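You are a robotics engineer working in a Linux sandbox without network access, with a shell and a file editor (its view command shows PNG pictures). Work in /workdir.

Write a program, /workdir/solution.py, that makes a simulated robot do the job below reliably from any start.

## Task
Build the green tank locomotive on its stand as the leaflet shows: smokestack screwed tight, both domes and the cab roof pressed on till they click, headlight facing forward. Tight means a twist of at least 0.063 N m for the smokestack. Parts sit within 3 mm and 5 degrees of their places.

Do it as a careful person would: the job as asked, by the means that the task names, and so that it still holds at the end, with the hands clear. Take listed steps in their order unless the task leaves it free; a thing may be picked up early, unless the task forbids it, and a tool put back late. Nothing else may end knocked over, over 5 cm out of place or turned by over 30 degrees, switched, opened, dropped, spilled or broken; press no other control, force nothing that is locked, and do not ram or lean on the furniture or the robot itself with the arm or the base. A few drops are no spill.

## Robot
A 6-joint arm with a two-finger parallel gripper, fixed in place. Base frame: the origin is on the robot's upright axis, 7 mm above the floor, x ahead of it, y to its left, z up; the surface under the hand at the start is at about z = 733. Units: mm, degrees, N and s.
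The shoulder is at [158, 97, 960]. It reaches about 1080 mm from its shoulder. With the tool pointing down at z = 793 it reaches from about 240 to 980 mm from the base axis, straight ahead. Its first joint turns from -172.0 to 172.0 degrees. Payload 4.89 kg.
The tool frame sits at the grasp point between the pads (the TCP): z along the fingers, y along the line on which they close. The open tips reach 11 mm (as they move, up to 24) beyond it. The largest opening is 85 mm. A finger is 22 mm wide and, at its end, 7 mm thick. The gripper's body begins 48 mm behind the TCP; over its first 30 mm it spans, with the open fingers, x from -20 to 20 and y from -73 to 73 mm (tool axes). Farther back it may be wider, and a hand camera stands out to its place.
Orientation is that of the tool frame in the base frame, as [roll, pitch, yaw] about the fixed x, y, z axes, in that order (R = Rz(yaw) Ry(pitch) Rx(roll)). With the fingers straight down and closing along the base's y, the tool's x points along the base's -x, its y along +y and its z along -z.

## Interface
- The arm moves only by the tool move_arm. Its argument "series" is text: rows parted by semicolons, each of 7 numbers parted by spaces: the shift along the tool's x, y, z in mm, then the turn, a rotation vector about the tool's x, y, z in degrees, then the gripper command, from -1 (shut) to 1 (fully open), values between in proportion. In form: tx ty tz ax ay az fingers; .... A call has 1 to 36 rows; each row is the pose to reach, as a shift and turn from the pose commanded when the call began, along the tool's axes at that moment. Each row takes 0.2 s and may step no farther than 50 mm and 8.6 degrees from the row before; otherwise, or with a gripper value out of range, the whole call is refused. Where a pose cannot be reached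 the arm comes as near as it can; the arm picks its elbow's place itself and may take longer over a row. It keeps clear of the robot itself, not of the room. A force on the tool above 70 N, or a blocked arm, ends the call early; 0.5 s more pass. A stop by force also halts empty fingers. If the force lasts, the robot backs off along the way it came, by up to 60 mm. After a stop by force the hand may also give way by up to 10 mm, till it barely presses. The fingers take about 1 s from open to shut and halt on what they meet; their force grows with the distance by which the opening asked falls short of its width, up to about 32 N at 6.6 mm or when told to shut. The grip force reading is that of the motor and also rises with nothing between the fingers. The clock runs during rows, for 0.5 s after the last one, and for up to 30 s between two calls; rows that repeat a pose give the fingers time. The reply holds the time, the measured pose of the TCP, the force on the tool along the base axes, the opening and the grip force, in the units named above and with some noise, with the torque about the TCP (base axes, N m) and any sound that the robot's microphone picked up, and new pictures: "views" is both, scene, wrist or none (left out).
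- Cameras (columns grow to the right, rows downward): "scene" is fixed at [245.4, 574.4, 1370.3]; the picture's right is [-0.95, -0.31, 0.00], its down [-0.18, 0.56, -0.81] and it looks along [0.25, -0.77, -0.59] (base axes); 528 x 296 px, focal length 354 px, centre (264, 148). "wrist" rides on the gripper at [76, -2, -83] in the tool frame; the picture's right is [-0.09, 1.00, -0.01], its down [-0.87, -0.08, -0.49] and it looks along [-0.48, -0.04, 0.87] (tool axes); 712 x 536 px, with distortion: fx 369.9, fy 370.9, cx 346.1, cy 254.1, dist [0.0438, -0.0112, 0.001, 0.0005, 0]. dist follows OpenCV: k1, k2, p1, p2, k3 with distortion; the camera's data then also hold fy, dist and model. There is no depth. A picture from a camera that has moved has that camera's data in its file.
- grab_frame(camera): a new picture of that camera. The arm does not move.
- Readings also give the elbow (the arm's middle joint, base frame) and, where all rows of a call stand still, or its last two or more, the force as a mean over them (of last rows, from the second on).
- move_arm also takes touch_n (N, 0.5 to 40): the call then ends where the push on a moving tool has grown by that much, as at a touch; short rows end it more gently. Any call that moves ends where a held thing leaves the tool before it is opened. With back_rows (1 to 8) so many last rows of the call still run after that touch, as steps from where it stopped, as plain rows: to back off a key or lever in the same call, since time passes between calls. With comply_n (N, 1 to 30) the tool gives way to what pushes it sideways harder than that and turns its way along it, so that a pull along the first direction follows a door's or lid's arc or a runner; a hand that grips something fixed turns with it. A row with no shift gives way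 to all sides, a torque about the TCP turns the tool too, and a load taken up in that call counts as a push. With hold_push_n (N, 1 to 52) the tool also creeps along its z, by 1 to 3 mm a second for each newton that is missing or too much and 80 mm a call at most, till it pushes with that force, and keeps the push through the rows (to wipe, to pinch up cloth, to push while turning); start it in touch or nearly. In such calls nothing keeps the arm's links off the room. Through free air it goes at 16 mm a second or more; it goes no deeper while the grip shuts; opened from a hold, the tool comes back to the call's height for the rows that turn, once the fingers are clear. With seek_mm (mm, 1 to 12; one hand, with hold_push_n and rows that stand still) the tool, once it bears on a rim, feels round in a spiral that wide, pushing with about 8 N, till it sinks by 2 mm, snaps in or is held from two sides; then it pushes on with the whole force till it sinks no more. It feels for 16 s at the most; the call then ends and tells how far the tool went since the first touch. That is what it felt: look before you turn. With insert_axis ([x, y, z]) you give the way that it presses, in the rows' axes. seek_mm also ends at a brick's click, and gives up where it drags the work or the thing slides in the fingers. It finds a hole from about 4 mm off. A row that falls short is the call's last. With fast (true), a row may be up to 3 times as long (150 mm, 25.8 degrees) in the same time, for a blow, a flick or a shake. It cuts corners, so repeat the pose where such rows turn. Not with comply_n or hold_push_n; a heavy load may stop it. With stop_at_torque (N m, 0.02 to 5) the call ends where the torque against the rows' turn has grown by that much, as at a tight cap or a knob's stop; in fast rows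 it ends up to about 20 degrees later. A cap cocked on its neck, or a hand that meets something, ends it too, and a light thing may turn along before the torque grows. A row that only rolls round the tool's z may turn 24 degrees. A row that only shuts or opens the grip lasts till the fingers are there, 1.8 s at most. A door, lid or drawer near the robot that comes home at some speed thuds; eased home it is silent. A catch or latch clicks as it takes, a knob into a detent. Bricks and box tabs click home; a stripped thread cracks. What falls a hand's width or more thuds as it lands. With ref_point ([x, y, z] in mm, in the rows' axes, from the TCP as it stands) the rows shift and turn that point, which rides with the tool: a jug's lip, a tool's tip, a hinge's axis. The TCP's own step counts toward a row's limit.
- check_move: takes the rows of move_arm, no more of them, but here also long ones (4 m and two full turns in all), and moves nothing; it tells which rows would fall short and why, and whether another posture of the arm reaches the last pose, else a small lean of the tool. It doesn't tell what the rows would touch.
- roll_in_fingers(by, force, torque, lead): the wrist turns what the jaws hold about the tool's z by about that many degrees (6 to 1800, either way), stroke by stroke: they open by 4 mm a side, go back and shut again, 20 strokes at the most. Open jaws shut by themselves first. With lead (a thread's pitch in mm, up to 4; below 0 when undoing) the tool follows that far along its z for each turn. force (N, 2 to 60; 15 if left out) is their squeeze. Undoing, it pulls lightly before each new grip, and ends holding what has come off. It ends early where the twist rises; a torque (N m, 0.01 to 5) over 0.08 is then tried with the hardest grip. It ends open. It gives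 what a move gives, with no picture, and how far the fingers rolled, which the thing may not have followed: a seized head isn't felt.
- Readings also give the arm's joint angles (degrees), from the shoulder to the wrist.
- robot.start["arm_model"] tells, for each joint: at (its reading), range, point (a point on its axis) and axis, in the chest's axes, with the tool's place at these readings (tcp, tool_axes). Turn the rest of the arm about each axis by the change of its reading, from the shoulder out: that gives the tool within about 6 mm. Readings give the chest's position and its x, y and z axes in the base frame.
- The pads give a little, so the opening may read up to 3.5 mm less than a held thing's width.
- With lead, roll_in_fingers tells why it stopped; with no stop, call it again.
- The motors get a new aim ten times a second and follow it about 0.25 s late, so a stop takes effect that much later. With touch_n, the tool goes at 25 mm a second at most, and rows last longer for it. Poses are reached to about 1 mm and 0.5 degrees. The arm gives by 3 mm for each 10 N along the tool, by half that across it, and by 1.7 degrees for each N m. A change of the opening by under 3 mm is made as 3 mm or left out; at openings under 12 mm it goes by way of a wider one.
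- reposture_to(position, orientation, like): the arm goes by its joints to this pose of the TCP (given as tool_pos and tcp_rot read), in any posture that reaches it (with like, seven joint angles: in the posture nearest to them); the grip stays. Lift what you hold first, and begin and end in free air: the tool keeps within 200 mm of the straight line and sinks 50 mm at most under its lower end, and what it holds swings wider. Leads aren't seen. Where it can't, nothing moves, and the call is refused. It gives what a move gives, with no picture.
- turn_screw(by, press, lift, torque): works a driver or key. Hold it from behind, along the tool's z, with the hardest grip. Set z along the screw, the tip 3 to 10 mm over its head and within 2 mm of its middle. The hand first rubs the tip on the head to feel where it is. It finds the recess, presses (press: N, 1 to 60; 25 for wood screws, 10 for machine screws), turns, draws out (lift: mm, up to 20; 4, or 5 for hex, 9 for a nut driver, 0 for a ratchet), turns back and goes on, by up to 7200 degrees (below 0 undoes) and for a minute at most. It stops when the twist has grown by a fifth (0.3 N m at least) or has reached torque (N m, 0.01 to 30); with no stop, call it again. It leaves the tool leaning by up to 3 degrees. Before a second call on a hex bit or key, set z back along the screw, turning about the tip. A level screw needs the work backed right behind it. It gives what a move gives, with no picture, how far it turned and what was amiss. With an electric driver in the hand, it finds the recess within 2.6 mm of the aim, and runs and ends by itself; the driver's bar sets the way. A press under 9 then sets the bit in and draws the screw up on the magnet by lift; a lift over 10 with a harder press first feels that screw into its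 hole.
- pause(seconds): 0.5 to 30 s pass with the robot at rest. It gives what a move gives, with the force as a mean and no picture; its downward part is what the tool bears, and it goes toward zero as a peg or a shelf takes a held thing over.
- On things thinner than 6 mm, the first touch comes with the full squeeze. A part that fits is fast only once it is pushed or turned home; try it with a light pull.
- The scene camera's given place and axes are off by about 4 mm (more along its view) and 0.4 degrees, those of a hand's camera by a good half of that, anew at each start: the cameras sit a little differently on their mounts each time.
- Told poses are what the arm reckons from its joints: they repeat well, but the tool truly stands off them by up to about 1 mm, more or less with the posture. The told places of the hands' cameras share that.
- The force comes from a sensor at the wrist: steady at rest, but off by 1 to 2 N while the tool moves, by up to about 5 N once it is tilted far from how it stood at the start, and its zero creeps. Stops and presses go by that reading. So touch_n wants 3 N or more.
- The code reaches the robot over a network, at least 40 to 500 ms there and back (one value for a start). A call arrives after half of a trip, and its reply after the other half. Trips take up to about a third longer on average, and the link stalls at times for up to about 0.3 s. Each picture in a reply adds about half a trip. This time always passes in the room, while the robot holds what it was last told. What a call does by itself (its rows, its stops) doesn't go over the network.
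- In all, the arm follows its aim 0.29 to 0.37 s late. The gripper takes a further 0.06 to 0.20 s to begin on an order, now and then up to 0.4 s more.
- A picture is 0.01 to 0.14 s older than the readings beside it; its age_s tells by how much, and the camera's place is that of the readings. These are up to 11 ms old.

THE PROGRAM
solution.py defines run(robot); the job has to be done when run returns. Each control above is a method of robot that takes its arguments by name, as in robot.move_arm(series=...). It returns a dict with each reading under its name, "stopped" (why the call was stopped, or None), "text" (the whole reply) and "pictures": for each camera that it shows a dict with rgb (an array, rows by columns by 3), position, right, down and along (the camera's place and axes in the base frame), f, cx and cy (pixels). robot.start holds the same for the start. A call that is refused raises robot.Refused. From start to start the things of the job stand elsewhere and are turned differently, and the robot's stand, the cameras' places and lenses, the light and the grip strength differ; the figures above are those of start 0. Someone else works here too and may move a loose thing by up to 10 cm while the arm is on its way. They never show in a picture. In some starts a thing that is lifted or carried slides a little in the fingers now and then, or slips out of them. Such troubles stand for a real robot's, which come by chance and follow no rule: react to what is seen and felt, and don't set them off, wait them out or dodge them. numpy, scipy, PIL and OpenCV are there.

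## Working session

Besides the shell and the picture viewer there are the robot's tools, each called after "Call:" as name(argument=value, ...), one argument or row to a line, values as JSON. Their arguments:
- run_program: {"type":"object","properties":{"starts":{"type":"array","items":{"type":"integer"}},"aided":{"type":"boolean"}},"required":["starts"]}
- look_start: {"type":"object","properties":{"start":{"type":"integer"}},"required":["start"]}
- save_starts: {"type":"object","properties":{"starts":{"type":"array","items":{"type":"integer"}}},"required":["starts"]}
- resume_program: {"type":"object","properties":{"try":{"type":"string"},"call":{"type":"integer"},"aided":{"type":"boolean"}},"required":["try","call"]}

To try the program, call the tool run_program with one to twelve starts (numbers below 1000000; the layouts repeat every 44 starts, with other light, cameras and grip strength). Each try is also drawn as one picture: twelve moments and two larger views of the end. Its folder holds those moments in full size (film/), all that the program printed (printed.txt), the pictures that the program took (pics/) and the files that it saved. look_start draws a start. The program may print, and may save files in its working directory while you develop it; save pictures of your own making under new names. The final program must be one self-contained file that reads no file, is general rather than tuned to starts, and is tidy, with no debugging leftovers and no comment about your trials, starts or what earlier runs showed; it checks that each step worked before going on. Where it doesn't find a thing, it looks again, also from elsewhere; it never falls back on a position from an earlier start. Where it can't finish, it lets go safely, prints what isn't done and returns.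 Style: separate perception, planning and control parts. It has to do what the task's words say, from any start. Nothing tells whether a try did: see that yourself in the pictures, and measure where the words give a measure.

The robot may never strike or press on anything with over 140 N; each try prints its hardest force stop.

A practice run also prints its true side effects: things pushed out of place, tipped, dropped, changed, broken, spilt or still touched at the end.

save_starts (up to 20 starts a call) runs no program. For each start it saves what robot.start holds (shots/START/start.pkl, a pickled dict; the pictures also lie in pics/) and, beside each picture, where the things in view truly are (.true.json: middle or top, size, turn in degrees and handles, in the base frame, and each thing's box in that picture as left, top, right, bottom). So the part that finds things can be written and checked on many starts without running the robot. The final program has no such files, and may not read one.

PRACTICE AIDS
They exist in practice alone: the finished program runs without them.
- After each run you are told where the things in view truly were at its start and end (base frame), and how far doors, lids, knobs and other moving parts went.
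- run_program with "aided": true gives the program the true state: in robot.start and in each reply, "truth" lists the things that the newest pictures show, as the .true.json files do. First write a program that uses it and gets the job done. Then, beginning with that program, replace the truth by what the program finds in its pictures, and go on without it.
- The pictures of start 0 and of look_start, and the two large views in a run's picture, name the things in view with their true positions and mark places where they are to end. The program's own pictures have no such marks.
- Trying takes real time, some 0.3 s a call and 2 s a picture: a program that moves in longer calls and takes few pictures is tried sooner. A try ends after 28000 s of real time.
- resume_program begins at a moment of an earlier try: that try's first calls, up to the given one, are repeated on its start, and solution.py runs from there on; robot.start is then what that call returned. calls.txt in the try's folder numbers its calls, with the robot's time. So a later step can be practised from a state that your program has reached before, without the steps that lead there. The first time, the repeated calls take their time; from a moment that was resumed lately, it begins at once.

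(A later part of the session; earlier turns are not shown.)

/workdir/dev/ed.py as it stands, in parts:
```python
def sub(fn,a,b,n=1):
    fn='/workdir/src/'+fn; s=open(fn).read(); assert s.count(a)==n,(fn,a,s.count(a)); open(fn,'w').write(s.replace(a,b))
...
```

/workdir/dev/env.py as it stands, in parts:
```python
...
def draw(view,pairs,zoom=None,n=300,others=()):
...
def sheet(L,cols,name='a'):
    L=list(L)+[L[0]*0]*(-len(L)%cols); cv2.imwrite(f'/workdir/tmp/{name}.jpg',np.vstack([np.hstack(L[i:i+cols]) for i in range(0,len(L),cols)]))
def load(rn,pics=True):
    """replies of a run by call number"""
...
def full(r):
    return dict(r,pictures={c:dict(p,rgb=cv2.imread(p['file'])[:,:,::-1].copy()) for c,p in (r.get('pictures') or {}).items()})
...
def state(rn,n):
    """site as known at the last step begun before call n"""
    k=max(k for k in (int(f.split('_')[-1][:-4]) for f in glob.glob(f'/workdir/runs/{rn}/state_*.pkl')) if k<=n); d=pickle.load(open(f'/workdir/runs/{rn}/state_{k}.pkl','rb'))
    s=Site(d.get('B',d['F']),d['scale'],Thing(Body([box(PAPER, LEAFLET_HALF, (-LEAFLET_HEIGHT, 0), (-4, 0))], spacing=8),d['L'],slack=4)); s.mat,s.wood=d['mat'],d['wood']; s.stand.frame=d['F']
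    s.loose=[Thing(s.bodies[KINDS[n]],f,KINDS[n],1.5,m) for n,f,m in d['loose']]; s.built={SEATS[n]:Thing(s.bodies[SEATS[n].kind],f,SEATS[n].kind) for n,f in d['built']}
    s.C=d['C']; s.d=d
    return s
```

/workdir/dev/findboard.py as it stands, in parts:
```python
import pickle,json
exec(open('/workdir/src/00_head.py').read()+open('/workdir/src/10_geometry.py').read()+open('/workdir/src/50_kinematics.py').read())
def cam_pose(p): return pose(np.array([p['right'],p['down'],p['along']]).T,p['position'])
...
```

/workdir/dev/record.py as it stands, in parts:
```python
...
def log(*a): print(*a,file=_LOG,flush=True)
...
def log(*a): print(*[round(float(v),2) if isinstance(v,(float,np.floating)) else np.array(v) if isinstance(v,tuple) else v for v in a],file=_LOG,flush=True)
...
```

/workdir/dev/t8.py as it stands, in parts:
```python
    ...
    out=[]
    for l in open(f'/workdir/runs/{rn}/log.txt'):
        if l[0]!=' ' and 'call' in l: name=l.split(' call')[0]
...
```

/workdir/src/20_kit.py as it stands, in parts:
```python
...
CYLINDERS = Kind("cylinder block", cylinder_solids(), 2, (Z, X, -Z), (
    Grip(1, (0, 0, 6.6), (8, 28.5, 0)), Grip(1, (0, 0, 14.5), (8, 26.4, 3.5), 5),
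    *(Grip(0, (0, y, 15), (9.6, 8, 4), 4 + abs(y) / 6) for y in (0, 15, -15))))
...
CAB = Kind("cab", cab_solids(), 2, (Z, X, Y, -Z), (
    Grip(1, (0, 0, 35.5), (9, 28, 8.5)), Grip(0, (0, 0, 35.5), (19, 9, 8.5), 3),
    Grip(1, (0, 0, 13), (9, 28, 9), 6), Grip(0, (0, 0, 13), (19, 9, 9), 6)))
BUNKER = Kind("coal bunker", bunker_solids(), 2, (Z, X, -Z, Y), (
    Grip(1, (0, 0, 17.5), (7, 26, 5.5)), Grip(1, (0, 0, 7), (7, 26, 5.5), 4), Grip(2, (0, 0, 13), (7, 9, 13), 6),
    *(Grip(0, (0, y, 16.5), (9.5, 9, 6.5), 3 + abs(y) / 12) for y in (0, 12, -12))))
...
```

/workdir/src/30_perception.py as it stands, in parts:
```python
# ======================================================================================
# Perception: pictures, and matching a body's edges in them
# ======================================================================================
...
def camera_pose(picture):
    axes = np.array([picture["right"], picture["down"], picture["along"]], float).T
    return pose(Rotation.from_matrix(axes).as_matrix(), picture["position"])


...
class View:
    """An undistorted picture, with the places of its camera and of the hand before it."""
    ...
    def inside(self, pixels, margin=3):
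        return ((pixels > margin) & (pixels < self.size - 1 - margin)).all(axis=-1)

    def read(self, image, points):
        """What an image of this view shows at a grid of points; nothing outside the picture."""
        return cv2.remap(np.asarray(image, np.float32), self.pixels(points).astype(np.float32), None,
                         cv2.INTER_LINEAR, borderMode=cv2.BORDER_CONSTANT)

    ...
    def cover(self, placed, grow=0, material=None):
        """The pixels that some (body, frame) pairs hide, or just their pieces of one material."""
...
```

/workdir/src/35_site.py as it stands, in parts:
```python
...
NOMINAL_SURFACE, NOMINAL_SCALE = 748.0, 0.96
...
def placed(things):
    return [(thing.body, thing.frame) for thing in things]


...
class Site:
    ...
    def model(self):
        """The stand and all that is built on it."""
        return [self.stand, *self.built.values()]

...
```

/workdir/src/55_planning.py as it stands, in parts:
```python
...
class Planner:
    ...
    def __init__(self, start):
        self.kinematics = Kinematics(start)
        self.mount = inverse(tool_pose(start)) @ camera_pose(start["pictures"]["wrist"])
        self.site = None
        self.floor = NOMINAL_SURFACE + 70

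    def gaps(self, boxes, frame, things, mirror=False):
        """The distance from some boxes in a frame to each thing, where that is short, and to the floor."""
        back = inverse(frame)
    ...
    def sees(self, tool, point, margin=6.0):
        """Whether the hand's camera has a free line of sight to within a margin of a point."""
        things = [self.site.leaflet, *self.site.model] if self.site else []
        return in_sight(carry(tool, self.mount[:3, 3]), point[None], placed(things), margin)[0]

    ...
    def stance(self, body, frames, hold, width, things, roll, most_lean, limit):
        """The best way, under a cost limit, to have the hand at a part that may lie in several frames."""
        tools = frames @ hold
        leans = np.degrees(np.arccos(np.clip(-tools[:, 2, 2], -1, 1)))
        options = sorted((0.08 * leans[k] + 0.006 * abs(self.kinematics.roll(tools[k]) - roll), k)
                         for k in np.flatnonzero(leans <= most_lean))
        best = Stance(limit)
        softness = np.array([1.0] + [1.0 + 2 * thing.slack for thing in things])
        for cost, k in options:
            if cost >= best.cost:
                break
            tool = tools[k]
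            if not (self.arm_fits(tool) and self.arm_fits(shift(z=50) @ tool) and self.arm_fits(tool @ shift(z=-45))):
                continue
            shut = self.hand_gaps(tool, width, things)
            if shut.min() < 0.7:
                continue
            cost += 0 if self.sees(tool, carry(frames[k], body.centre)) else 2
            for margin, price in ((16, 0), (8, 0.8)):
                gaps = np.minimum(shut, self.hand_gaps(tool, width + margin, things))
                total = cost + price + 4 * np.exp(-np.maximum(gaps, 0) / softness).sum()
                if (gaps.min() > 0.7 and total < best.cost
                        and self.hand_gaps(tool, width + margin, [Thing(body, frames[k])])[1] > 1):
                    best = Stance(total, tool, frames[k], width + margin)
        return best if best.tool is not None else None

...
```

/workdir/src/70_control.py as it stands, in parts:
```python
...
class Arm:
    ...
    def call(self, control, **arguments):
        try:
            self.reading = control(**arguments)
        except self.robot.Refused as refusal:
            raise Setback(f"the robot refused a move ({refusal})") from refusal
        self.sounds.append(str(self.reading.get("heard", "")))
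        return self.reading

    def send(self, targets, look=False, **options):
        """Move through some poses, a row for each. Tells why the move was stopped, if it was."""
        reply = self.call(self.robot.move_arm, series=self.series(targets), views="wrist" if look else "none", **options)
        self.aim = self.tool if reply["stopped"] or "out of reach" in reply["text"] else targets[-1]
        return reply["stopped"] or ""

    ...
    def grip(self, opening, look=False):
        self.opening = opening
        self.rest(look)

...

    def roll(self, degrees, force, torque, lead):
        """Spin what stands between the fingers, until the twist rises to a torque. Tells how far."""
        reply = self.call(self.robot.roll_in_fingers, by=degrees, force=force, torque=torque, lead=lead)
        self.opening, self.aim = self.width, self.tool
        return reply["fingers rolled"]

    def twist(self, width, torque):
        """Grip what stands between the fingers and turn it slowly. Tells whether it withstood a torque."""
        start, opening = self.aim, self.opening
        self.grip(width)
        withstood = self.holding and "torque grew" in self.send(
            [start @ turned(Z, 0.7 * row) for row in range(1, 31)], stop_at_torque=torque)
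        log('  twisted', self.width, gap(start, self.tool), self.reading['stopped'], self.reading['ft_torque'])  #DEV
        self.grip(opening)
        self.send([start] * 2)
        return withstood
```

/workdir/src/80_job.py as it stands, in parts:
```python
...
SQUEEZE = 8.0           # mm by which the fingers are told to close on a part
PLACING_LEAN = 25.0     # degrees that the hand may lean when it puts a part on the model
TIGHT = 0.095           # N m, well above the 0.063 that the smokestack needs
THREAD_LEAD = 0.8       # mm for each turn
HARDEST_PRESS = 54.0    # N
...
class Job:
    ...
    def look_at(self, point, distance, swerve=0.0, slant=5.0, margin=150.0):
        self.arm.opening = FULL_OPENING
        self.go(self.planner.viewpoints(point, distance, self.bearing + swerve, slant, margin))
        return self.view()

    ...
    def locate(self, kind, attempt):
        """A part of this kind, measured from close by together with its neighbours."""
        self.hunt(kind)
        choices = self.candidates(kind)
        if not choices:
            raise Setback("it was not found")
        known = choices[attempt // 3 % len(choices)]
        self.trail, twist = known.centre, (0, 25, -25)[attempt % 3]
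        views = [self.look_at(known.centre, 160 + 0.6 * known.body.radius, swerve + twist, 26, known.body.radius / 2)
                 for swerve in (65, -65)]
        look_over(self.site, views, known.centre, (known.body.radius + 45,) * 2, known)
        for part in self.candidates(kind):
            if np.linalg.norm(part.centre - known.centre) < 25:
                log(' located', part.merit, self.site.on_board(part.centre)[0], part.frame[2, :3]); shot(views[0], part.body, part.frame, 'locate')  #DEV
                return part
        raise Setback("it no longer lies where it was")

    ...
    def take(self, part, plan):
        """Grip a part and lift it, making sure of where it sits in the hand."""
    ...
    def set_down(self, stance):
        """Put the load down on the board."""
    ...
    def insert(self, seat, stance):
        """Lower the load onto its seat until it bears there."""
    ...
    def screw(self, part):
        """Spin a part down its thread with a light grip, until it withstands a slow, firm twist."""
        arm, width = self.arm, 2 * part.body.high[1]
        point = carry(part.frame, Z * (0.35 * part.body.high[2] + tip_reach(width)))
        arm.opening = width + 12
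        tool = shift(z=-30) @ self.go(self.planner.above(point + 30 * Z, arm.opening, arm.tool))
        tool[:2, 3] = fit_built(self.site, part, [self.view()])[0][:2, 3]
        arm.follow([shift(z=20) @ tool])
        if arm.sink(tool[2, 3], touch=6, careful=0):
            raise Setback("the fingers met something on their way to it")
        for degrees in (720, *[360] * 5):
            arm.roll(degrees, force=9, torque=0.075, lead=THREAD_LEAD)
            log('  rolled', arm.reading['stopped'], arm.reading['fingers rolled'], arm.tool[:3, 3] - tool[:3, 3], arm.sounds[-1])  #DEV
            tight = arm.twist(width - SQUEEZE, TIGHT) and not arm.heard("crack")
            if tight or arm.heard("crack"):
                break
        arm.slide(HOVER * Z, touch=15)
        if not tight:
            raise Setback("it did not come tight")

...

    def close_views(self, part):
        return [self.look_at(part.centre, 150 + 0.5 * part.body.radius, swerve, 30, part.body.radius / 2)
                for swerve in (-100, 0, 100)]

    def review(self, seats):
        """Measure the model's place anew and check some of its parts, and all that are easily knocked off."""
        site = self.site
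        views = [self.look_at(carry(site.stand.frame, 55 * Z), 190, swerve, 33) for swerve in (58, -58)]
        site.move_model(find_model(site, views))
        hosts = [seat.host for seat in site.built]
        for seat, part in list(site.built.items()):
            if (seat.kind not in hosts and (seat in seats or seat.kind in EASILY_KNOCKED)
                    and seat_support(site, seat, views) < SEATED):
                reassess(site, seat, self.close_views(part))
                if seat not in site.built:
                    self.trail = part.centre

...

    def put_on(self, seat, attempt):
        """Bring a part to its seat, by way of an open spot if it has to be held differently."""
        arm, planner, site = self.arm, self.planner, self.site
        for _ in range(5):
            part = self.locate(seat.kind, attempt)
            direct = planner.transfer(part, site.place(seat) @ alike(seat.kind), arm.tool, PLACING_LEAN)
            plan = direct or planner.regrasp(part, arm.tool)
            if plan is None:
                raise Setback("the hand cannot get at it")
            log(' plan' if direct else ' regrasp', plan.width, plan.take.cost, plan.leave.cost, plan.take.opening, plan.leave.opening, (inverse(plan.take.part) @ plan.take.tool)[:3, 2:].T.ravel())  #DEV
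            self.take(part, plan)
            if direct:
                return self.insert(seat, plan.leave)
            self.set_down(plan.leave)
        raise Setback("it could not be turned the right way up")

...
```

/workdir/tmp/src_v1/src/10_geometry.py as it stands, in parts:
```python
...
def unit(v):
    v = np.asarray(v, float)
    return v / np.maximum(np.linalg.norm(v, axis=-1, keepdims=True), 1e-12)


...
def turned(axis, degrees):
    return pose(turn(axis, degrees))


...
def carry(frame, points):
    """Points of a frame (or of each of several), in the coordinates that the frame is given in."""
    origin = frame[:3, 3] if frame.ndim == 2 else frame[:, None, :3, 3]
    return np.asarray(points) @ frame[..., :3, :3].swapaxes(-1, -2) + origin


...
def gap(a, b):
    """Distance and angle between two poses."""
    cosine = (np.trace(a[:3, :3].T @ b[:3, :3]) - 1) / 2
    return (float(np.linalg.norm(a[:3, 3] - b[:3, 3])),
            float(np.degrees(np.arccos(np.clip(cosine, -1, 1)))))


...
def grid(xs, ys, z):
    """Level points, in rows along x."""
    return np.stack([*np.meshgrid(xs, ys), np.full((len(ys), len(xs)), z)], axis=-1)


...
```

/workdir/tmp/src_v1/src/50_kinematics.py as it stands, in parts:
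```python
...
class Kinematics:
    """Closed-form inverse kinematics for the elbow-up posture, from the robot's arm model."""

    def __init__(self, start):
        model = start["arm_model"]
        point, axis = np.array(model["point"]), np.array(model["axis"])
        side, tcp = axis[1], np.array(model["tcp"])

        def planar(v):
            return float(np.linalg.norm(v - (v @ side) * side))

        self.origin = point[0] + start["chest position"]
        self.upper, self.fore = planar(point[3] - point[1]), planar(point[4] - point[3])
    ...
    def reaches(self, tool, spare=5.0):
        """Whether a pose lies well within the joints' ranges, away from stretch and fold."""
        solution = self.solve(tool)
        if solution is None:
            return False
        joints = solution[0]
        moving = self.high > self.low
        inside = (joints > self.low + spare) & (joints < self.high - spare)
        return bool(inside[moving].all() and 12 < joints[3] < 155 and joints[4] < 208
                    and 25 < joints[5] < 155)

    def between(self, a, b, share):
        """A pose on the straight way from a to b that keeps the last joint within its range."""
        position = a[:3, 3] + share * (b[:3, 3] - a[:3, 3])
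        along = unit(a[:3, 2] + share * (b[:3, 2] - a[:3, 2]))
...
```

View /workdir/tmp/a.png

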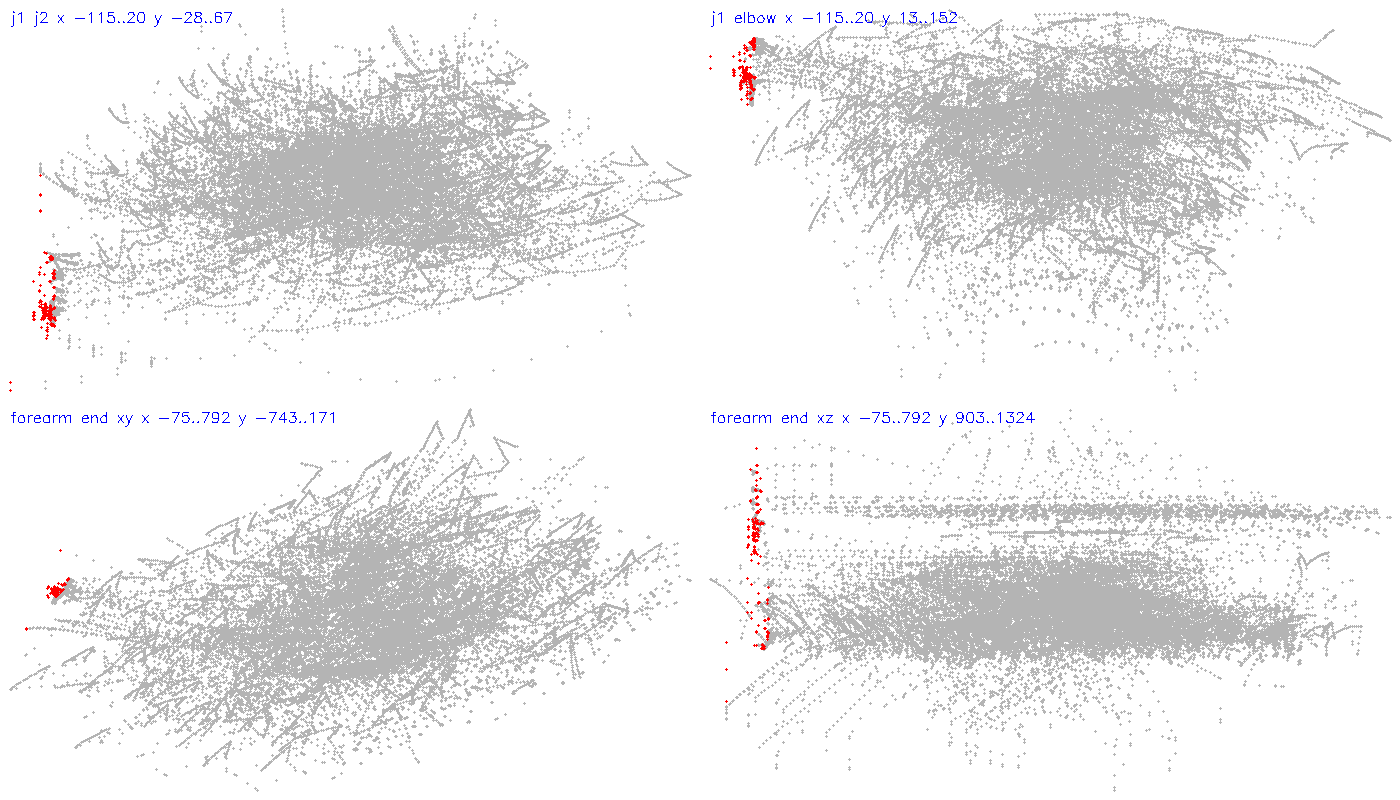

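```bash
cd /workdir && cat > tmp/e.py <<'E'
import sys; sys.path.insert(0,'dev')
from ed import *
sub('50_kinematics.py','''    """Closed-form inverse kinematics for the elbow-up posture, from the robot's arm model."""
''','''    """Closed-form inverse kinematics for the elbow-up posture, from the robot's arm model."""

    POST = -106.0       # the first joint's angle at which the forearm meets the post on the robot's pedestal
''')
sub('50_kinematics.py','''        return bool(inside[moving].all() and 12 < joints[3] < 155 and joints[4] < 208
                    and 25 < joints[5] < 155)''','''        return bool(inside[moving].all() and joints[0] > self.POST + spare / 2 and 12 < joints[3] < 155
                    and joints[4] < 208 and 25 < joints[5] < 155)''')
sub('55_planning.py','''        self.floor = NOMINAL_SURFACE + 70

''','''        self.floor = NOMINAL_SURFACE + 70
        self.failures = []      # poses of the tool that did not work out, and are less readily chosen again

''')
sub('55_planning.py','''            cost += 0 if self.sees(tool, carry(frames[k], body.centre)) else 2
''','''            cost += 0 if self.sees(tool, carry(frames[k], body.centre)) else 2
            cost += 1.5 * sum(np.less(gap(tool, failure), (12, 20)).all() for failure in self.failures)
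''')
between('70_control.py','    def roll(self, degrees',None,'''    def roll(self, degrees, force, torque, lead):
        """Spin what stands between the fingers, until the twist rises to a torque."""
        self.call(self.robot.roll_in_fingers, by=degrees, force=force, torque=torque, lead=lead)
        self.opening, self.aim = self.width, self.tool

    def twist(self, width, torque, push):
        """Grip what stands between the fingers, bear down and turn it slowly. Tells whether it withstood a torque."""
        start, opening = self.aim, self.opening
        self.grip(width)
        rows = [start @ turned(Z, 0.7 * max(0, row)) for row in range(-3, self.ROWS - 3)]
        withstood = self.holding and "torque grew" in self.send(rows, hold_push_n=push, stop_at_torque=torque)
        log('  twisted', self.width, gap(start, self.tool), self.reading['stopped'], self.reading['ft_torque'], self.force)  #DEV
        self.grip(opening)
        self.aim = self.tool
        self.send([start @ turned(Z, 10), start, start])
        return withstood
''')
sub('80_job.py','TIGHT = 0.095           # N m, well above the 0.063 that the smokestack needs\n','TIGHT = 0.12            # N m, well above the 0.063 that the smokestack needs\nSTEADYING_PUSH = 12.0   # N that keep the stand from turning along\n')
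sub('80_job.py','''        for degrees in (720, *[360] * 5):
            arm.roll(degrees, force=9, torque=0.075, lead=THREAD_LEAD)
''','''        for force in (5, 5, 5, 6, 7, 8, 9, 9):
            arm.roll(480, force, torque=0.008 * force, lead=THREAD_LEAD)
''')
sub('80_job.py','arm.twist(width - SQUEEZE, TIGHT)','arm.twist(width - SQUEEZE, TIGHT, STEADYING_PUSH)')
between('80_job.py','    def close_views','    def review','''    def close_views(self, part):
        views = []
        for swerve in (-100, 0, 100):
            with contextlib.suppress(Setback):
                views.append(self.look_at(part.centre, 150 + 0.5 * part.body.radius, swerve, 30, part.body.radius))
        return views or [self.look_at(part.centre, 220)]

''')
sub('80_job.py','''swerve + twist, 26, known.body.radius / 2)''','''swerve + twist, 26, known.body.radius)''')
sub('80_job.py','''            self.take(part, plan)
            if direct:
                return self.insert(seat, plan.leave)
            self.set_down(plan.leave)
''','''            with self.trying(plan.take):
                self.take(part, plan)
            with self.trying(plan.leave):
                if direct:
                    return self.insert(seat, plan.leave)
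                self.set_down(plan.leave)
''')
sub('80_job.py','''    def put_on(self, seat, attempt):''','''    @contextlib.contextmanager
    def trying(self, stance):
        """Have the planner remember a stance that led to a setback."""
        try:
            yield
        except Setback:
            self.planner.failures.append(stance.tool)
            raise

    def put_on(self, seat, attempt):''')
E
python tmp/e.py; cat src/40_parts.py
```

```text
# ======================================================================================
# Perception: finding loose parts by their colours and edges
# ======================================================================================

# Colours are logarithms of ratios to the mat's: lightness and its spread, tint (red over
# green, green over blue), and the tint's spread along and across its hue.
COLOURS = {
    GREEN: (-0.96, 0.35, (-0.34, 0.30), 0.18, 0.09), BLACK: (-1.20, 0.33, (0.025, 0.02), 0.05, 0.03),
    BRASS: (-0.70, 0.45, (0.20, 0.82), 0.30, 0.07), RED: (-1.05, 0.35, (0.60, 0.08), 0.22, 0.16),
    STEEL: (-0.42, 0.28, (0.025, 0.04), 0.06, 0.02), GREY: (-0.38, 0.22, (0.022, 0.06), 0.02, 0.01),
    COPPER: (-0.85, 0.40, (0.38, 0.34), 0.20, 0.07), SPOKES: (-1.25, 0.35, (0.55, 0.07), 0.25, 0.16),
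    COAL: (-1.15, 0.30, (-0.23, 0.22), 0.20, 0.05), BROWN: (-1.10, 0.35, (0.36, 0.30), 0.14, 0.08),
    MAT: (-0.08, 0.20, (0.001, 0.004), 0.014, 0.008), PLY: (-0.25, 0.28, (0.14, 0.28), 0.15, 0.025)}
PART_MATERIALS = range(BROWN)
STRAY_COLOUR = -4.5
LEAST_MERIT = 0.33


def likelihood(colours, lightness, spread, tint, along, across):
    """The log density of each pixel's colour for a material."""
    hue = unit(tint)
    axes = np.array([(1 / spread, 0, 0), (0, *hue / along), (0, *hue[::-1] * (1, -1) / across)])
    scaled = cv2.transform(colours, np.column_stack([axes, -axes @ (lightness, *tint)]))
    squares = cv2.transform(scaled * scaled, np.ones((1, 3)))
    return np.maximum(-0.5 * squares - math.log(15.75 * spread * along * across), STRAY_COLOUR)


def colour_evidence(view, site):
    """For each pixel and material, from -1 to 1: whether it shows that rather than the empty workplace."""
    pixels = grid(*map(np.arange, view.size), 1).astype(np.float32)
    rays, eye = cv2.transform(pixels, view.camera[:3, :3] @ np.linalg.inv(view.lens)), view.camera[:3, 3]
    inside = site.on_board(eye + rays * ((site.board.frame[2, 3] - eye[2]) / np.minimum(rays[..., 2:], -0.01)))[1]
    leaflet, model = view.cover(placed([site.leaflet]), 2), view.cover(placed(site.model), 2)
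    bare = view.free & ~leaflet & ~model & ~view.cover(placed(site.loose), 2)
    logs = np.log(view.smooth + 10)

    def typical(region, otherwise):
        if region.sum() < 4000:
            return otherwise
        values = logs[region][::7]
        return np.median(values[values.sum(axis=1) >= np.percentile(values.sum(axis=1), 35)], axis=0)

    site.mat = typical(bare & (inside > BOARD_RIM + 3), site.mat)
    site.wood = typical(bare & (inside < -8) & (inside > -45), site.mat + site.wood) - site.mat
    mixing = np.array([(1 / 3, 1 / 3, 1 / 3), (1, -1, 0), (0, 1, -1)])
    colours = cv2.transform(logs, np.column_stack([mixing, -mixing @ site.mat]))
    density = {material: likelihood(colours, *colour) for material, colour in COLOURS.items()}
    lightness, *tint = mixing @ site.wood
    wood = likelihood(colours, lightness - 0.1, 0.22, tint, 0.05, 0.02)

    ply = view.cover(placed([site.board]), 2, PLY) | (abs(inside + 2) < BOARD_RIM + 5)
    regions = {material: view.cover(placed(site.model), 2, material) for material in density}
    backdrop = np.where(inside < 3, wood, STRAY_COLOUR)
    for material, region in (regions | {MAT: inside > 1, PLY: ply}).items():
        backdrop = np.where(region, np.maximum(backdrop, density[material]), backdrop)
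    table = cv2.erode((view.free & ((wood > 0) | (inside > 0))).astype(np.uint8), np.ones((5, 5)))
    if table.any():
        cv2.fillConvexPoly(table, cv2.convexHull(cv2.findNonZero(table)), 1)
    evidence = np.dstack([np.clip((density[material] - backdrop) / 4, -1, 1) for material in PART_MATERIALS])
    shine = glint(colours, np.array(tint), view.focal / (eye[2] - site.board.frame[2, 3]))
    evidence[..., STEEL] = np.maximum(evidence[..., STEEL], np.where(model, -1, shine))
    evidence[..., STEEL] = np.maximum(evidence[..., STEEL], np.where(inside < 15, -0.3, -1))
    return evidence * (view.free & ~leaflet & ((table > 0) | (inside > -30)))[..., None]


def glint(colours, wood, pixels_per_mm):
    """From -1 to 1, whether each pixel lies among the pale streaks that polished steel shows."""
    size = 2 * round(1.6 * pixels_per_mm) + 1
    disc = cv2.getStructuringElement(cv2.MORPH_ELLIPSE, (size, size))
    streaks = cv2.morphologyEx(colours[..., 0], cv2.MORPH_TOPHAT, disc)
    mirrored_wood = np.clip(colours[..., 1:] @ wood / (wood @ wood), 0, 0.5)[..., None] * wood
    pale = ramp(np.linalg.norm(colours[..., 1:] - mirrored_wood, axis=2), 0.2, 0.1)
    return 2 * pale * ramp(cv2.dilate(streaks * pale, disc), 0.03, 0.12) - 1


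def surface(body, eye, count):
    """About count points that a body shows to an eye in its frame, their materials, and the area seen."""
    across = swing(Z, body.centre - eye)
    flat = (body.corners - body.centre) @ across
    low, size = flat.min(axis=0)[:2] * 1.1, np.ptp(flat, axis=0)[:2] * 1.1
    spots = low + size * (np.outer(np.arange(2 * count), (0.7548776662, 0.5698402910)) % 1)
    rays = unit(body.centre + spots @ across[:, :2].T - eye)
    depth, material, _ = body.cast(eye, rays)
    hit = material >= 0
    return eye + rays[hit] * depth[hit, None], material[hit], size.prod() * hit.mean()


def resting(body, up):
    """The pose of a body that lies on z = 0 with its middle over the origin."""
    frame = pose(swing(up, Z)) @ shift(*-body.centre)
    return shift(z=-carry(frame, body.corners)[:, 2].min()) @ frame


def twins(kind, body, frame):
    """A pose, and those quarter turns of it on the ground that could be mistaken for it."""
    axis = int(abs(frame[2, :3]).argmax())
    period = 90 if axis == kind.spin else max(90, 360 // kind.turns) if axis == 2 else 360
    return [frame, *(frame @ shift(*body.centre) @ turned(AXES[axis], angle) @ shift(*-body.centre)
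                     for angle in range(90, period, 90))]


def standing(thing):
    """Ranks rival fits: by merit, by the area they explain, and by whether the part lies as usual."""
    area = surface(thing.body, carry(inverse(thing.frame), thing.centre + 300 * Z), 100)[2]
    usual = abs(angle_between(thing.frame[:3, 2], Z) - angle_between(thing.kind.rests[0], Z)) < 35
    return thing.merit * area ** 0.25 * (1.15 if usual else 1)


@cache
def templates(body, kind):
    """For each way a part may rest: its poses at all headings, their points, the materials and the area."""
    result = []
    for up in kind.rests:
        rest = resting(body, up)
        eyes = carry(inverse(rest), [turn(Z, a) @ (200, 0, 400) for a in range(0, 360, 60)])
        points, materials, areas = zip(*(surface(body, eye, 16) for eye in eyes))
        period = 15 if kind.spin is not None and abs(up[kind.spin]) == 1 else 360 / kind.turns if abs(up[2]) == 1 else 360
        headings = np.linspace(0, period, math.ceil(period / min(15, 450 / body.radius)), endpoint=False)
        frames = np.array([turned(Z, a) @ rest for a in headings])
        result.append((frames, carry(frames, np.vstack(points)), np.concatenate(materials), np.mean(areas)))
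    return result


class Search:
    """Explains what stands out from the empty workplace in some views as parts of the kit."""

    CELL, LAYERS, BORDER = 3.0, 19, 38

    def __init__(self, site, views):
        self.site, self.views = site, views
        self.evidence = [colour_evidence(view, site) for view in views]
        self.found = []

    def colour_score(self, body, frame, count=90):
        """A function that tells, for poses near a frame, how well a body's colours match (-1 to 1)."""
        samples = []
        for view, evidence in zip(self.views, self.evidence):
            if view.read(view.free, carry(frame, body.corners)[None]).mean() > 0.3:
                points, materials, _ = surface(body, carry(inverse(frame), view.camera[:3, 3]), count)
                clear = in_sight(view.camera[:3, 3], carry(frame, points), self.hiders(body, frame), body.radius / 4)
                if clear.mean() > 0.25:
                    samples.append((view, evidence, points[clear], materials[clear]))
        seen = sum(view.read(view.free, carry(frame, points)[None]).mean() for view, _, points, _ in samples)

        def score(frames):
            total = np.zeros(len(frames))
            for view, evidence, points, materials in samples:
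                rarity = np.bincount(materials)[materials] ** -0.5
                values = view.read(evidence, carry(frames, points))[:, np.arange(len(points)), materials]
                total += values @ rarity / rarity.sum()
            return total / max(seen, 0.8)

        return score

    def rate(self, kind, frame):
        """The part at this pose, with its merit: by its colours, its edges and its touch with the ground."""
        body = self.site.bodies[kind]
        colour = self.colour_score(body, frame, 300)(frame[None])[0]
        edges = edge_support(body, frame, self.views, self.hiders(body, frame))[0]
        points = carry(frame, body.wire)
        lowest = [(points[:, 2] - self.site.support(points + aside)).min() for aside in 2 * np.array([X, -X, Y, -Y])]
        grounded = 0.4 + 0.6 * ramp(max(min(lowest), -max(lowest)), 6, 1)
        return Thing(body, frame, kind, slack=1.5, merit=max(colour, 0) ** 0.5 * edges * grounded)

    def explained(self, thing):
        """How large an area in the views has the colours that a thing would show."""
        total = 0.0
        for view, evidence in zip(self.views, self.evidence):
            if view.shows(thing.centre):
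                points, materials, area = surface(thing.body, carry(inverse(thing.frame), view.camera[:3, 3]), 600)
                values = view.read(evidence, carry(thing.frame, points)[None])[0]
                total += area * values[np.arange(len(points)), materials].mean()
        return max(total, 1.0)

    def hiders(self, body, frame):
        centre = carry(frame, body.centre)
        return placed(thing for thing in self.site.model + self.found
                      if thing.body.distance(carry(inverse(thing.frame), centre[None]))[0] < body.radius + 50)

    def refine(self, kind, beliefs):
        """The part that fits best near any of some rough poses."""
        body = self.site.bodies[kind]
        matches = [best_pose(body, belief, self.colour_score(body, belief.frame), 7, 60) for belief in beliefs]
        fits = [Thing(body, matches[0][0], kind)]
        for belief, (frame, score) in zip(beliefs, matches):
            if score < max(0.2, *(other - 0.12 for _, other in matches)):
                continue
            rivals = [self.rate(kind, fit_edges(body, Belief(twin, belief.spread), self.views, (3, 2, 1.2),
                                                self.hiders(body, twin)))
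                      for twin in twins(kind, body, frame)
                      if twin is frame or self.colour_score(body, twin)(twin[None])[0] > 0.5 * score]
            fits.append(max(rivals, key=lambda thing: thing.merit * self.explained(thing) ** 3))
        return max(fits, key=lambda thing: thing.merit)

    def refine_freely(self, thing):
        """The part that fits best near a thing, if it may be propped up or cocked in any way."""
        body, frame = thing.body, thing.frame
        spread = (3, 3, 3, *[min(12, 250 / body.radius)] * 3)
        for _ in range(2):
            hiders, colours = self.hiders(body, frame), self.colour_score(body, frame)
            edges = edge_score(body, frame, self.views, 9, hiders)
            frame = best_pose(body, Belief(frame, spread), lambda frames: colours(frames) + 3 * edges(frames), 14, 300)[0]
        return self.rate(thing.kind, fit_edges(body, Belief(frame, spread), self.views, (2, 1.2, 0.8), hiders))

    def accept(self, thing):
        self.found.append(thing)
        for view, evidence in zip(self.views, self.evidence):
            evidence[view.cover(placed([thing]), 1)] = 0

    def volume(self, floor):
        """The views' mean evidence in layers of cells above a floor, with an empty border round it."""
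        layers = np.zeros((self.LAYERS, *floor.shape[:2], len(PART_MATERIALS)), np.float32)
        for k, layer in enumerate(layers):
            points, seen = floor + Z * (k * self.CELL), np.zeros(floor.shape[:2], np.float32)
            for view, evidence in zip(self.views, self.evidence):
                values = view.read(evidence, points)
                layer += values
                seen += values.any(axis=2)
            layer /= np.maximum(seen, 1.3)[..., None]
        return np.pad(layers, ((0, 0), (self.BORDER,) * 2, (self.BORDER,) * 2, (0, 0)))

    def guesses(self, kinds, centre, half):
        """Parts at rough poses round a centre, those that would explain the most first."""
        site, frame = self.site, pose(self.site.board.frame[:3, :3], centre)
        floor = carry(frame, grid(*(np.arange(-h, h + 1, self.CELL) for h in half), 0))
        floor[..., 2] = site.support(floor)
        volume = self.volume(floor)
        filled = volume[1:6, self.BORDER:-self.BORDER, self.BORDER:-self.BORDER].max(axis=(0, 3)) > 0.5
        rows, columns = np.nonzero(cv2.blur(filled.astype(np.float32), (7, 7)) > 0.15)
        strides = np.array(volume.strides) // volume.itemsize
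        cells = (rows + self.BORDER) * strides[1] + (columns + self.BORDER) * strides[2]
        guesses = []
        for kind in kinds if len(cells) else ():
            for frames, points, materials, area in templates(site.bodies[kind], kind):
                steps = np.minimum(np.round(points[..., ::-1] / self.CELL).astype(int), (self.LAYERS - 1, 99, 99))
                scores = np.array([volume.take(offsets[:, None] + cells).mean(axis=0)
                                   for offsets in steps @ strides[:3] + materials])
                best = np.zeros(floor.shape[:2], np.float32)
                best[rows, columns] = scores.max(axis=0)
                peaks = (best > 0.15) & (best == cv2.dilate(best, np.ones((9, 9))))
                for k in np.flatnonzero(peaks[rows, columns]):
                    place = pose(frame[:3, :3], floor[rows[k], columns[k]]) @ frames[scores[:, k].argmax()]
                    guesses.append(Thing(site.bodies[kind], place, kind, merit=scores[:, k].max() * area))
        return sorted(guesses, key=lambda guess: -guess.merit)

    def run(self, kinds, centre, half):
        """Find parts of these kinds; at each spot the likeliest guesses compete."""
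        guesses = self.guesses(kinds, centre, half)
        while guesses:
            lead = guesses[0]
            rivals = [guess for guess in guesses if guess.merit > 0.55 * lead.merit
                      and np.linalg.norm((guess.centre - lead.centre)[:2]) < max(14, 0.7 * lead.body.radius)][:8]
            guesses = [guess for guess in guesses if guess not in rivals]
            fits = [self.refine(guess.kind, self.site.rests(guess.body, guess.frame, 5)) for guess in rivals]
            for fit in sorted(fits, key=standing, reverse=True):
                if fit.merit > LEAST_MERIT and not any(fit.overlaps(thing) for thing in self.found):
                    self.accept(fit)
                    guesses = [guess for guess in guesses if not fit.holds(guess.centre, 5)]
        return self.found
```

```bash
cd /workdir && sed -n 1,90p src/30_perception.py; cat > dev/t17.py <<'E'
import sys; sys.path.insert(0,'dev')
from env import *
out=[]
for rn in sys.argv[1:]:
    R=load(rn); s=state(rn,100); L=s.leaflet.frame
    P=carry(L,grid(np.linspace(215,-215,430),np.linspace(-300,3,303),0)); best=np.zeros(P.shape[:2]); im=np.zeros((*P.shape[:2],3))
    cand=[]
    for n,r in R.items():
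        if n and r.get('pictures'):
            C=camera_pose(r['pictures']['wrist']); d=P[150,215]-C[:3,3]; cand.append((unit(d)@C[:3,2],n))
    for _,n in sorted(cand)[::-1][:60:2]:
        v=View(full(R[n]),correction=s.C); d=P-v.camera[:3,3]; r=np.linalg.norm(d,axis=2)
        free=(v.free&~v.cover(placed(s.model),12)).astype(np.float32)
        q=abs(d@L[:3,2])/r**2*(v.read(free,P)>0.99)
        c=v.read(v.rgb.astype(np.float32),P); m=q>best*1.15; im[m]=c[m]; best[m]=q[m]
    im=np.ascontiguousarray(im[:,:,::-1].clip(0,255).astype(np.uint8)); cv2.putText(im,rn,(2,12),0,0.45,(255,0,255),1); out.append(im)
sheet(out,3)
E
python dev/t17.py 021_start3 021_start4 022_start0 022_start1 022_start11 022_start13 022_start8 022_start9 017_start5 017_start6 017_start7 017_start10
```

```text
# ======================================================================================
# Perception: pictures, and matching a body's edges in them
# ======================================================================================

def tool_pose(reading):
    rotation = Rotation.from_euler("xyz", reading["tcp_rot"], degrees=True)
    return pose(rotation.as_matrix(), reading["tool_pos"])


def camera_pose(picture):
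    axes = np.array([picture["right"], picture["down"], picture["along"]], float).T
    return pose(Rotation.from_matrix(axes).as_matrix(), picture["position"])


def sample(image, pixels, interpolation=cv2.INTER_LINEAR):
    """An image's values at a grid of (column, row) places."""
    return cv2.remap(image, np.asarray(pixels, np.float32), None, interpolation,
                     borderMode=cv2.BORDER_REPLICATE)


class View:
    """An undistorted picture, with the places of its camera and of the hand before it."""

    def __init__(self, reading, camera="wrist", correction=np.eye(4)):
        picture = reading["pictures"][camera]
        self.lens = np.array([[picture["f"], 0, picture["cx"]],
                              [0, picture.get("fy", picture["f"]), picture["cy"]], [0, 0, 1]], float)
        self.focal = float(picture["f"])
        rgb = np.asarray(picture["rgb"], np.float32)
        self.size = np.array(rgb.shape[1::-1])
        source = cv2.initUndistortRectifyMap(
            self.lens, np.array(picture.get("dist", np.zeros(5)), float), None, self.lens,
            tuple(self.size), cv2.CV_32FC2)[0]
        self.rgb = np.clip(sample(rgb, source, cv2.INTER_CUBIC), 0, 255)
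        self.told = camera_pose(picture)
        self.camera = self.told @ correction
        self.tool, self.opening = tool_pose(reading), reading["width"]
        self.hand = [(hand_body(self.opening), self.tool)] if camera == "wrist" else []
        self.filled = self.inside(source, 1)
        self.free = self.filled & ~self.cover(self.hand, 3)

    def project(self, points):
        """Pixels of points that are given in the camera's frame."""
        scaled = points[..., :2] / np.maximum(points[..., 2:], 1.0)
        return scaled * self.lens[[0, 1], [0, 1]] + self.lens[:2, 2]

    def pixels(self, points):
        return self.project(carry(inverse(self.camera), points))

    def inside(self, pixels, margin=3):
        return ((pixels > margin) & (pixels < self.size - 1 - margin)).all(axis=-1)

    def read(self, image, points):
        """What an image of this view shows at a grid of points; nothing outside the picture."""
        return cv2.remap(np.asarray(image, np.float32), self.pixels(points).astype(np.float32), None,
                         cv2.INTER_LINEAR, borderMode=cv2.BORDER_CONSTANT)

    def shows(self, point):
        return bool(self.read(self.free, point[None, None]) > 0.99)

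    def cover(self, placed, grow=0, material=None):
        """The pixels that some (body, frame) pairs hide, or just their pieces of one material."""
        mask = np.zeros(self.rgb.shape[:2], np.uint8)
        for body, frame in placed:
            to_camera = inverse(self.camera) @ frame
            for solid in (s for s in body.solids if material in (None, s.material)):
                corners = carry(to_camera, solid.corners)
                if corners[:, 2].max() > 1:
                    hull = cv2.convexHull(np.round(self.project(corners) * 4).astype(np.int32))
                    cv2.fillConvexPoly(mask, hull, 1, cv2.LINE_8, 2)
        return cv2.dilate(mask, np.ones((2 * grow + 1,) * 2, np.uint8)) > 0

    @cached_property
    def smooth(self):
        return cv2.GaussianBlur(self.rgb, (0, 0), 0.8)

    @cached_property
    def brightness(self):
        return self.smooth.mean(axis=2)

    @cached_property
    def warmth(self):
        """High on wood, near zero on the mat and on paper; beside it, where that can be told."""
        warmth = np.log(self.smooth[..., 0] + 5) - np.log(self.smooth[..., 2] + 5)
        return np.dstack([warmth, self.free & (self.brightness > 40)])


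class Outline:
    """The edges that a body shows in a view, each with the picture's edges found across it."""
```

View /workdir/tmp/a.jpg

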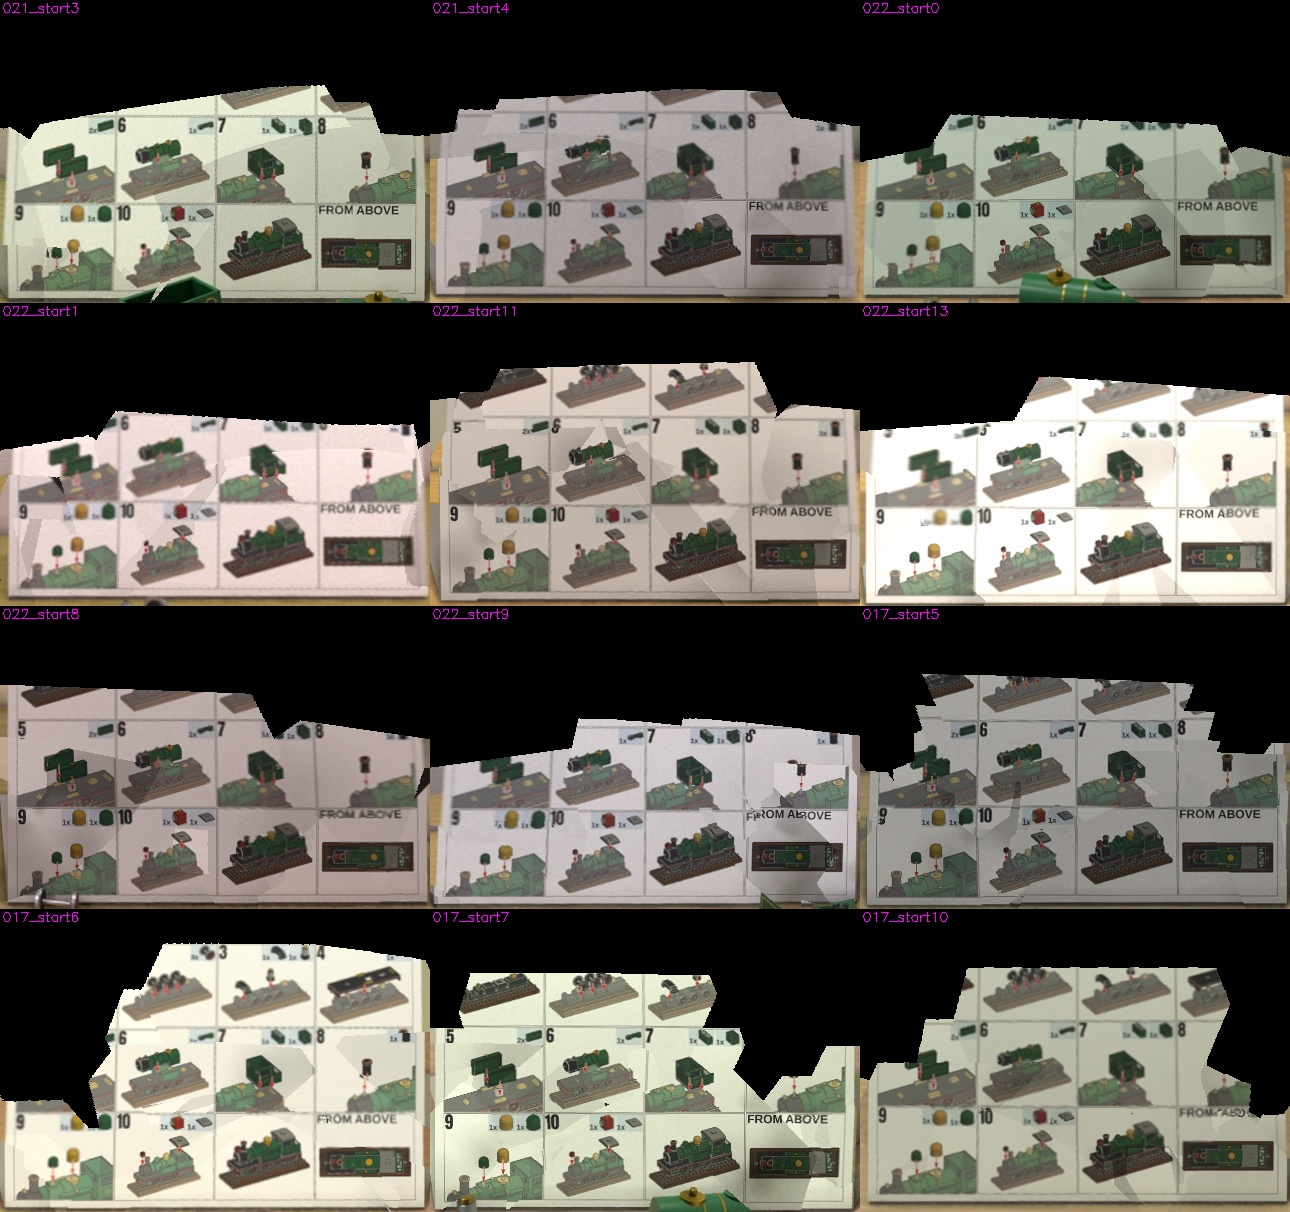

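```bash
cd /workdir && grep -c "failures" src/55_planning.py src/80_job.py; cat > dev/t18.py <<'E'
import sys; sys.path.insert(0,'dev')
from env import *
out=[]
for kind in (CAB,CYLINDERS,BUNKER):
  opts=[]
  for rn in sys.argv[1:]:
    R=load(rn); s=state(rn,40)
    t=[t for t in s.loose if t.kind is kind]
    if not t: continue
    t=t[0]
    L=[l for l in open(f'/workdir/runs/{rn}/log.txt') if l.startswith(kind.name+' 0 call')]; end=int(L[0].split()[-2])+7
    c=[]
    for n,r in R.items():
        if 0<n<end and r.get('pictures'):
            C=camera_pose(r['pictures']['wrist']); d=t.centre-C[:3,3]; q=unit(d)@C[:3,:3]
            if q[2]>0.72 and q[1]<0.05 and q[1]/q[2]>-0.55: c.append((unit(d)@t.frame[:3,0]/np.linalg.norm(d)**1.5,n))
    opts.append((min(max(c)[0],-min(c)[0]),rn,R,s,t,max(c)[1],min(c)[1]))
  for _,rn,R,s,t,a,b in sorted(opts,key=lambda o:-o[0])[:4 if kind is CAB else 2]:
    for n in (a,b):
        im=draw(View(full(R[n]),correction=s.C),[],(t.body,t.frame),n=260); cv2.putText(im,f'{rn} {n}',(2,12),0,0.45,(255,0,255),1); out.append(im)
sheet(out,4)
E
python dev/t18.py 021_start3 021_start4 022_start0 022_start1 022_start11 022_start13 022_start8 022_start9 017_start5 017_start6 017_start7
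```

```text
src/55_planning.py:2
src/80_job.py:1
```

View /workdir/tmp/a.jpg

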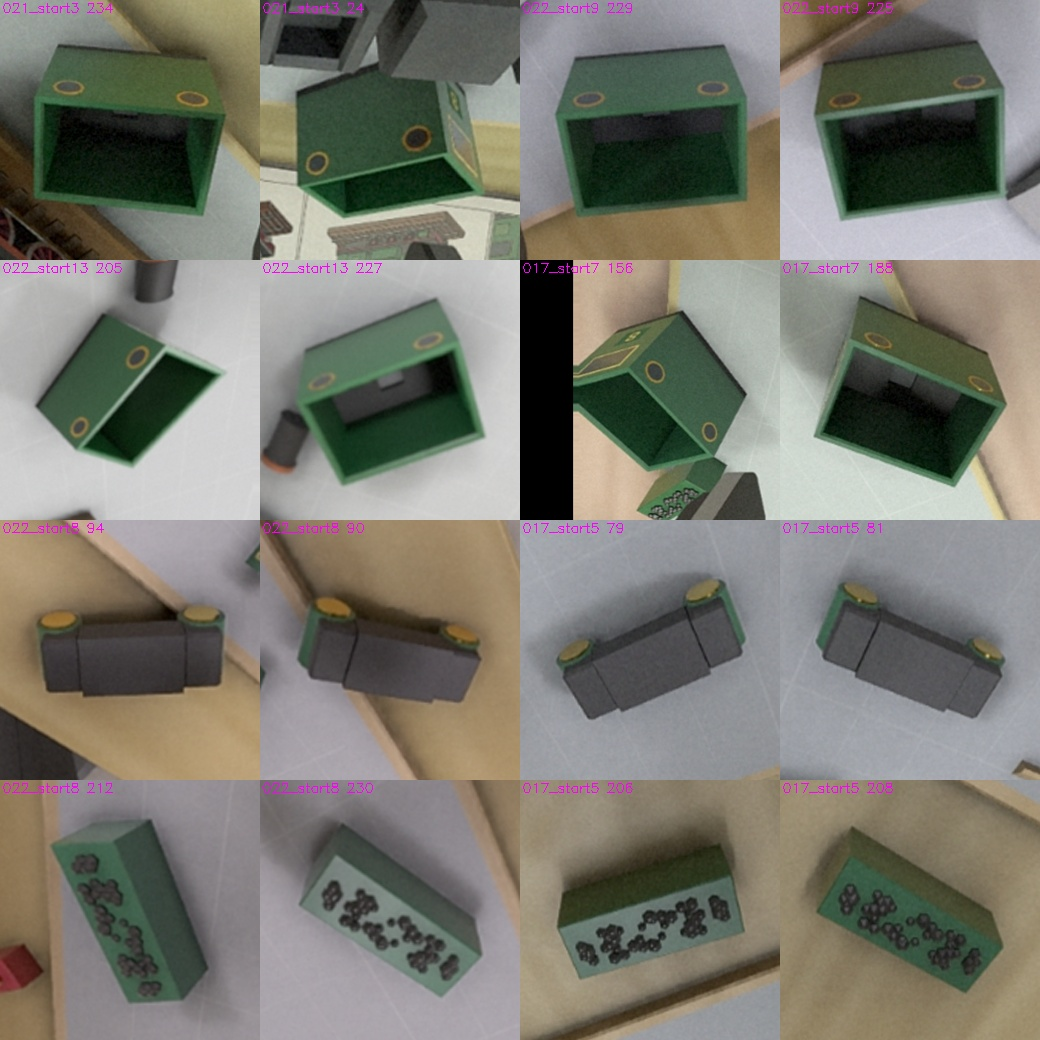

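```bash
cd /workdir; cat dev/t9.py; ls tmp/*.pkl | head -30; ls shots | tr '\n' ' '; python - <<'E'
import json,glob,collections
C=collections.defaultdict(list)
for d in sorted(glob.glob('/workdir/shots/*'),key=lambda p:int(p.split('/')[-1])):
    T={}
    for f in glob.glob(d+'/pics/*.true.json')+glob.glob(d+'/*.true.json'):
        J=json.load(open(f)); J=J if isinstance(J,list) else J.get('things',J)
        for o in J: T[o['name'],tuple(o.get('centre',()))]=o
    z=[o['centre'][2] for o in T.values() if 'stand' in o['name']]
    for o in T.values():
        if z and 'centre' in o: C[o['name']].append((d.split('/')[-1],round(o['centre'][2]-z[0]+28)))
for k,v in C.items(): print(k,' '.join(f'{a}:{b}' for a,b in v)) if k in('cylinder block','can motor','coal bunker','side tank','green boiler','smokestack','red headlight','green cab') else 0
E
```

```text
from env import *
for st in map(int,sys.argv[1:]):
    site,V,W,T=survey_of(st); fn=f'/workdir/tmp/loose{st}.pkl'; K={k.name:k for k in LARGEST_FIRST}
    if not os.path.exists(fn): pickle.dump([(t.kind.name,t.frame,t.merit) for t in Search(site,V).run(LARGEST_FIRST,site.board.centre,(470,290))],open(fn,'wb'))
    site.loose=[Thing(site.bodies[K[n]],f,K[n],1.5,m) for n,f,m in pickle.load(open(fn,'rb'))]
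    R=load(f'009_start{st}'); pl=Planner(R[0]); pl.site=site; pl.floor=site.table; tool=V[0].tool
    for seat in LEAFLET:
        part=next(t for t in site.loose if t.kind is seat.kind)
        for k in range(4):
            t0=time.time(); plan=pl.transfer(part,site.place(seat)@alike(seat.kind),tool,2 if seat.fastening=='thread' else 25); direct=bool(plan)
            if not plan: plan=pl.regrasp(part,tool)
            if not plan:
                w=carry(part.frame,part.body.wire); print(st,seat.name,'NONE',round(time.time()-t0,1),site.on_board(part.centre)[0],part.frame[2,:3],[(t.kind.name if t.kind else 'fixed',round(float(d))) for t in site.things if t is not part for d in [t.body.distance(carry(inverse(t.frame),w)).min()] if d<40],np.linalg.norm((part.centre-pl.kinematics.origin)[:2])); break
            if not direct or plan.take.cost>3 or plan.leave.cost>3: print(st,seat.name,direct,np.array([time.time()-t0,plan.width,plan.take.cost,plan.leave.cost,plan.take.opening,plan.leave.opening]),(inverse(plan.take.part)@plan.take.tool)[:3,2:].T.ravel(),plan.leave.part[2,:3])
            if direct: break
            part.frame=plan.leave.part
        site.loose.remove(part); site.built[seat]=Thing(part.body,site.place(seat),part.kind)
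tmp/bundle.pkl
tmp/colours.pkl
tmp/loose0.pkl
tmp/loose1.pkl
tmp/loose12.pkl
tmp/loose16.pkl
tmp/loose19.pkl
tmp/loose2.pkl
tmp/loose22.pkl
tmp/loose4.pkl
tmp/loose5.pkl
tmp/loose6.pkl
tmp/site_011_start16.pkl
tmp/site_011_start2.pkl
tmp/sites.pkl
tmp/w8.pkl
0 1 10 11 12 13 14 15 16 17 18 19 2 20 21 22 23 24 25 26 27 28 29 3 30 31 4 5 6 7 8 9 can motor 9:17 10:16 13:17 20:17
cylinder block 9:10 10:9 13:9 20:9 27:9
side tank 9:13 9:13 10:12 10:12 13:13 13:13 20:13 20:13 27:10 27:13
green boiler 9:22 10:22 13:20 20:22 27:22
green cab 9:22 10:22 13:22 20:22 27:22
coal bunker 9:4 10:12 13:12 20:12 27:12
red headlight 9:7 20:6
smokestack 9:7 10:7 13:7 20:7 27:7
```

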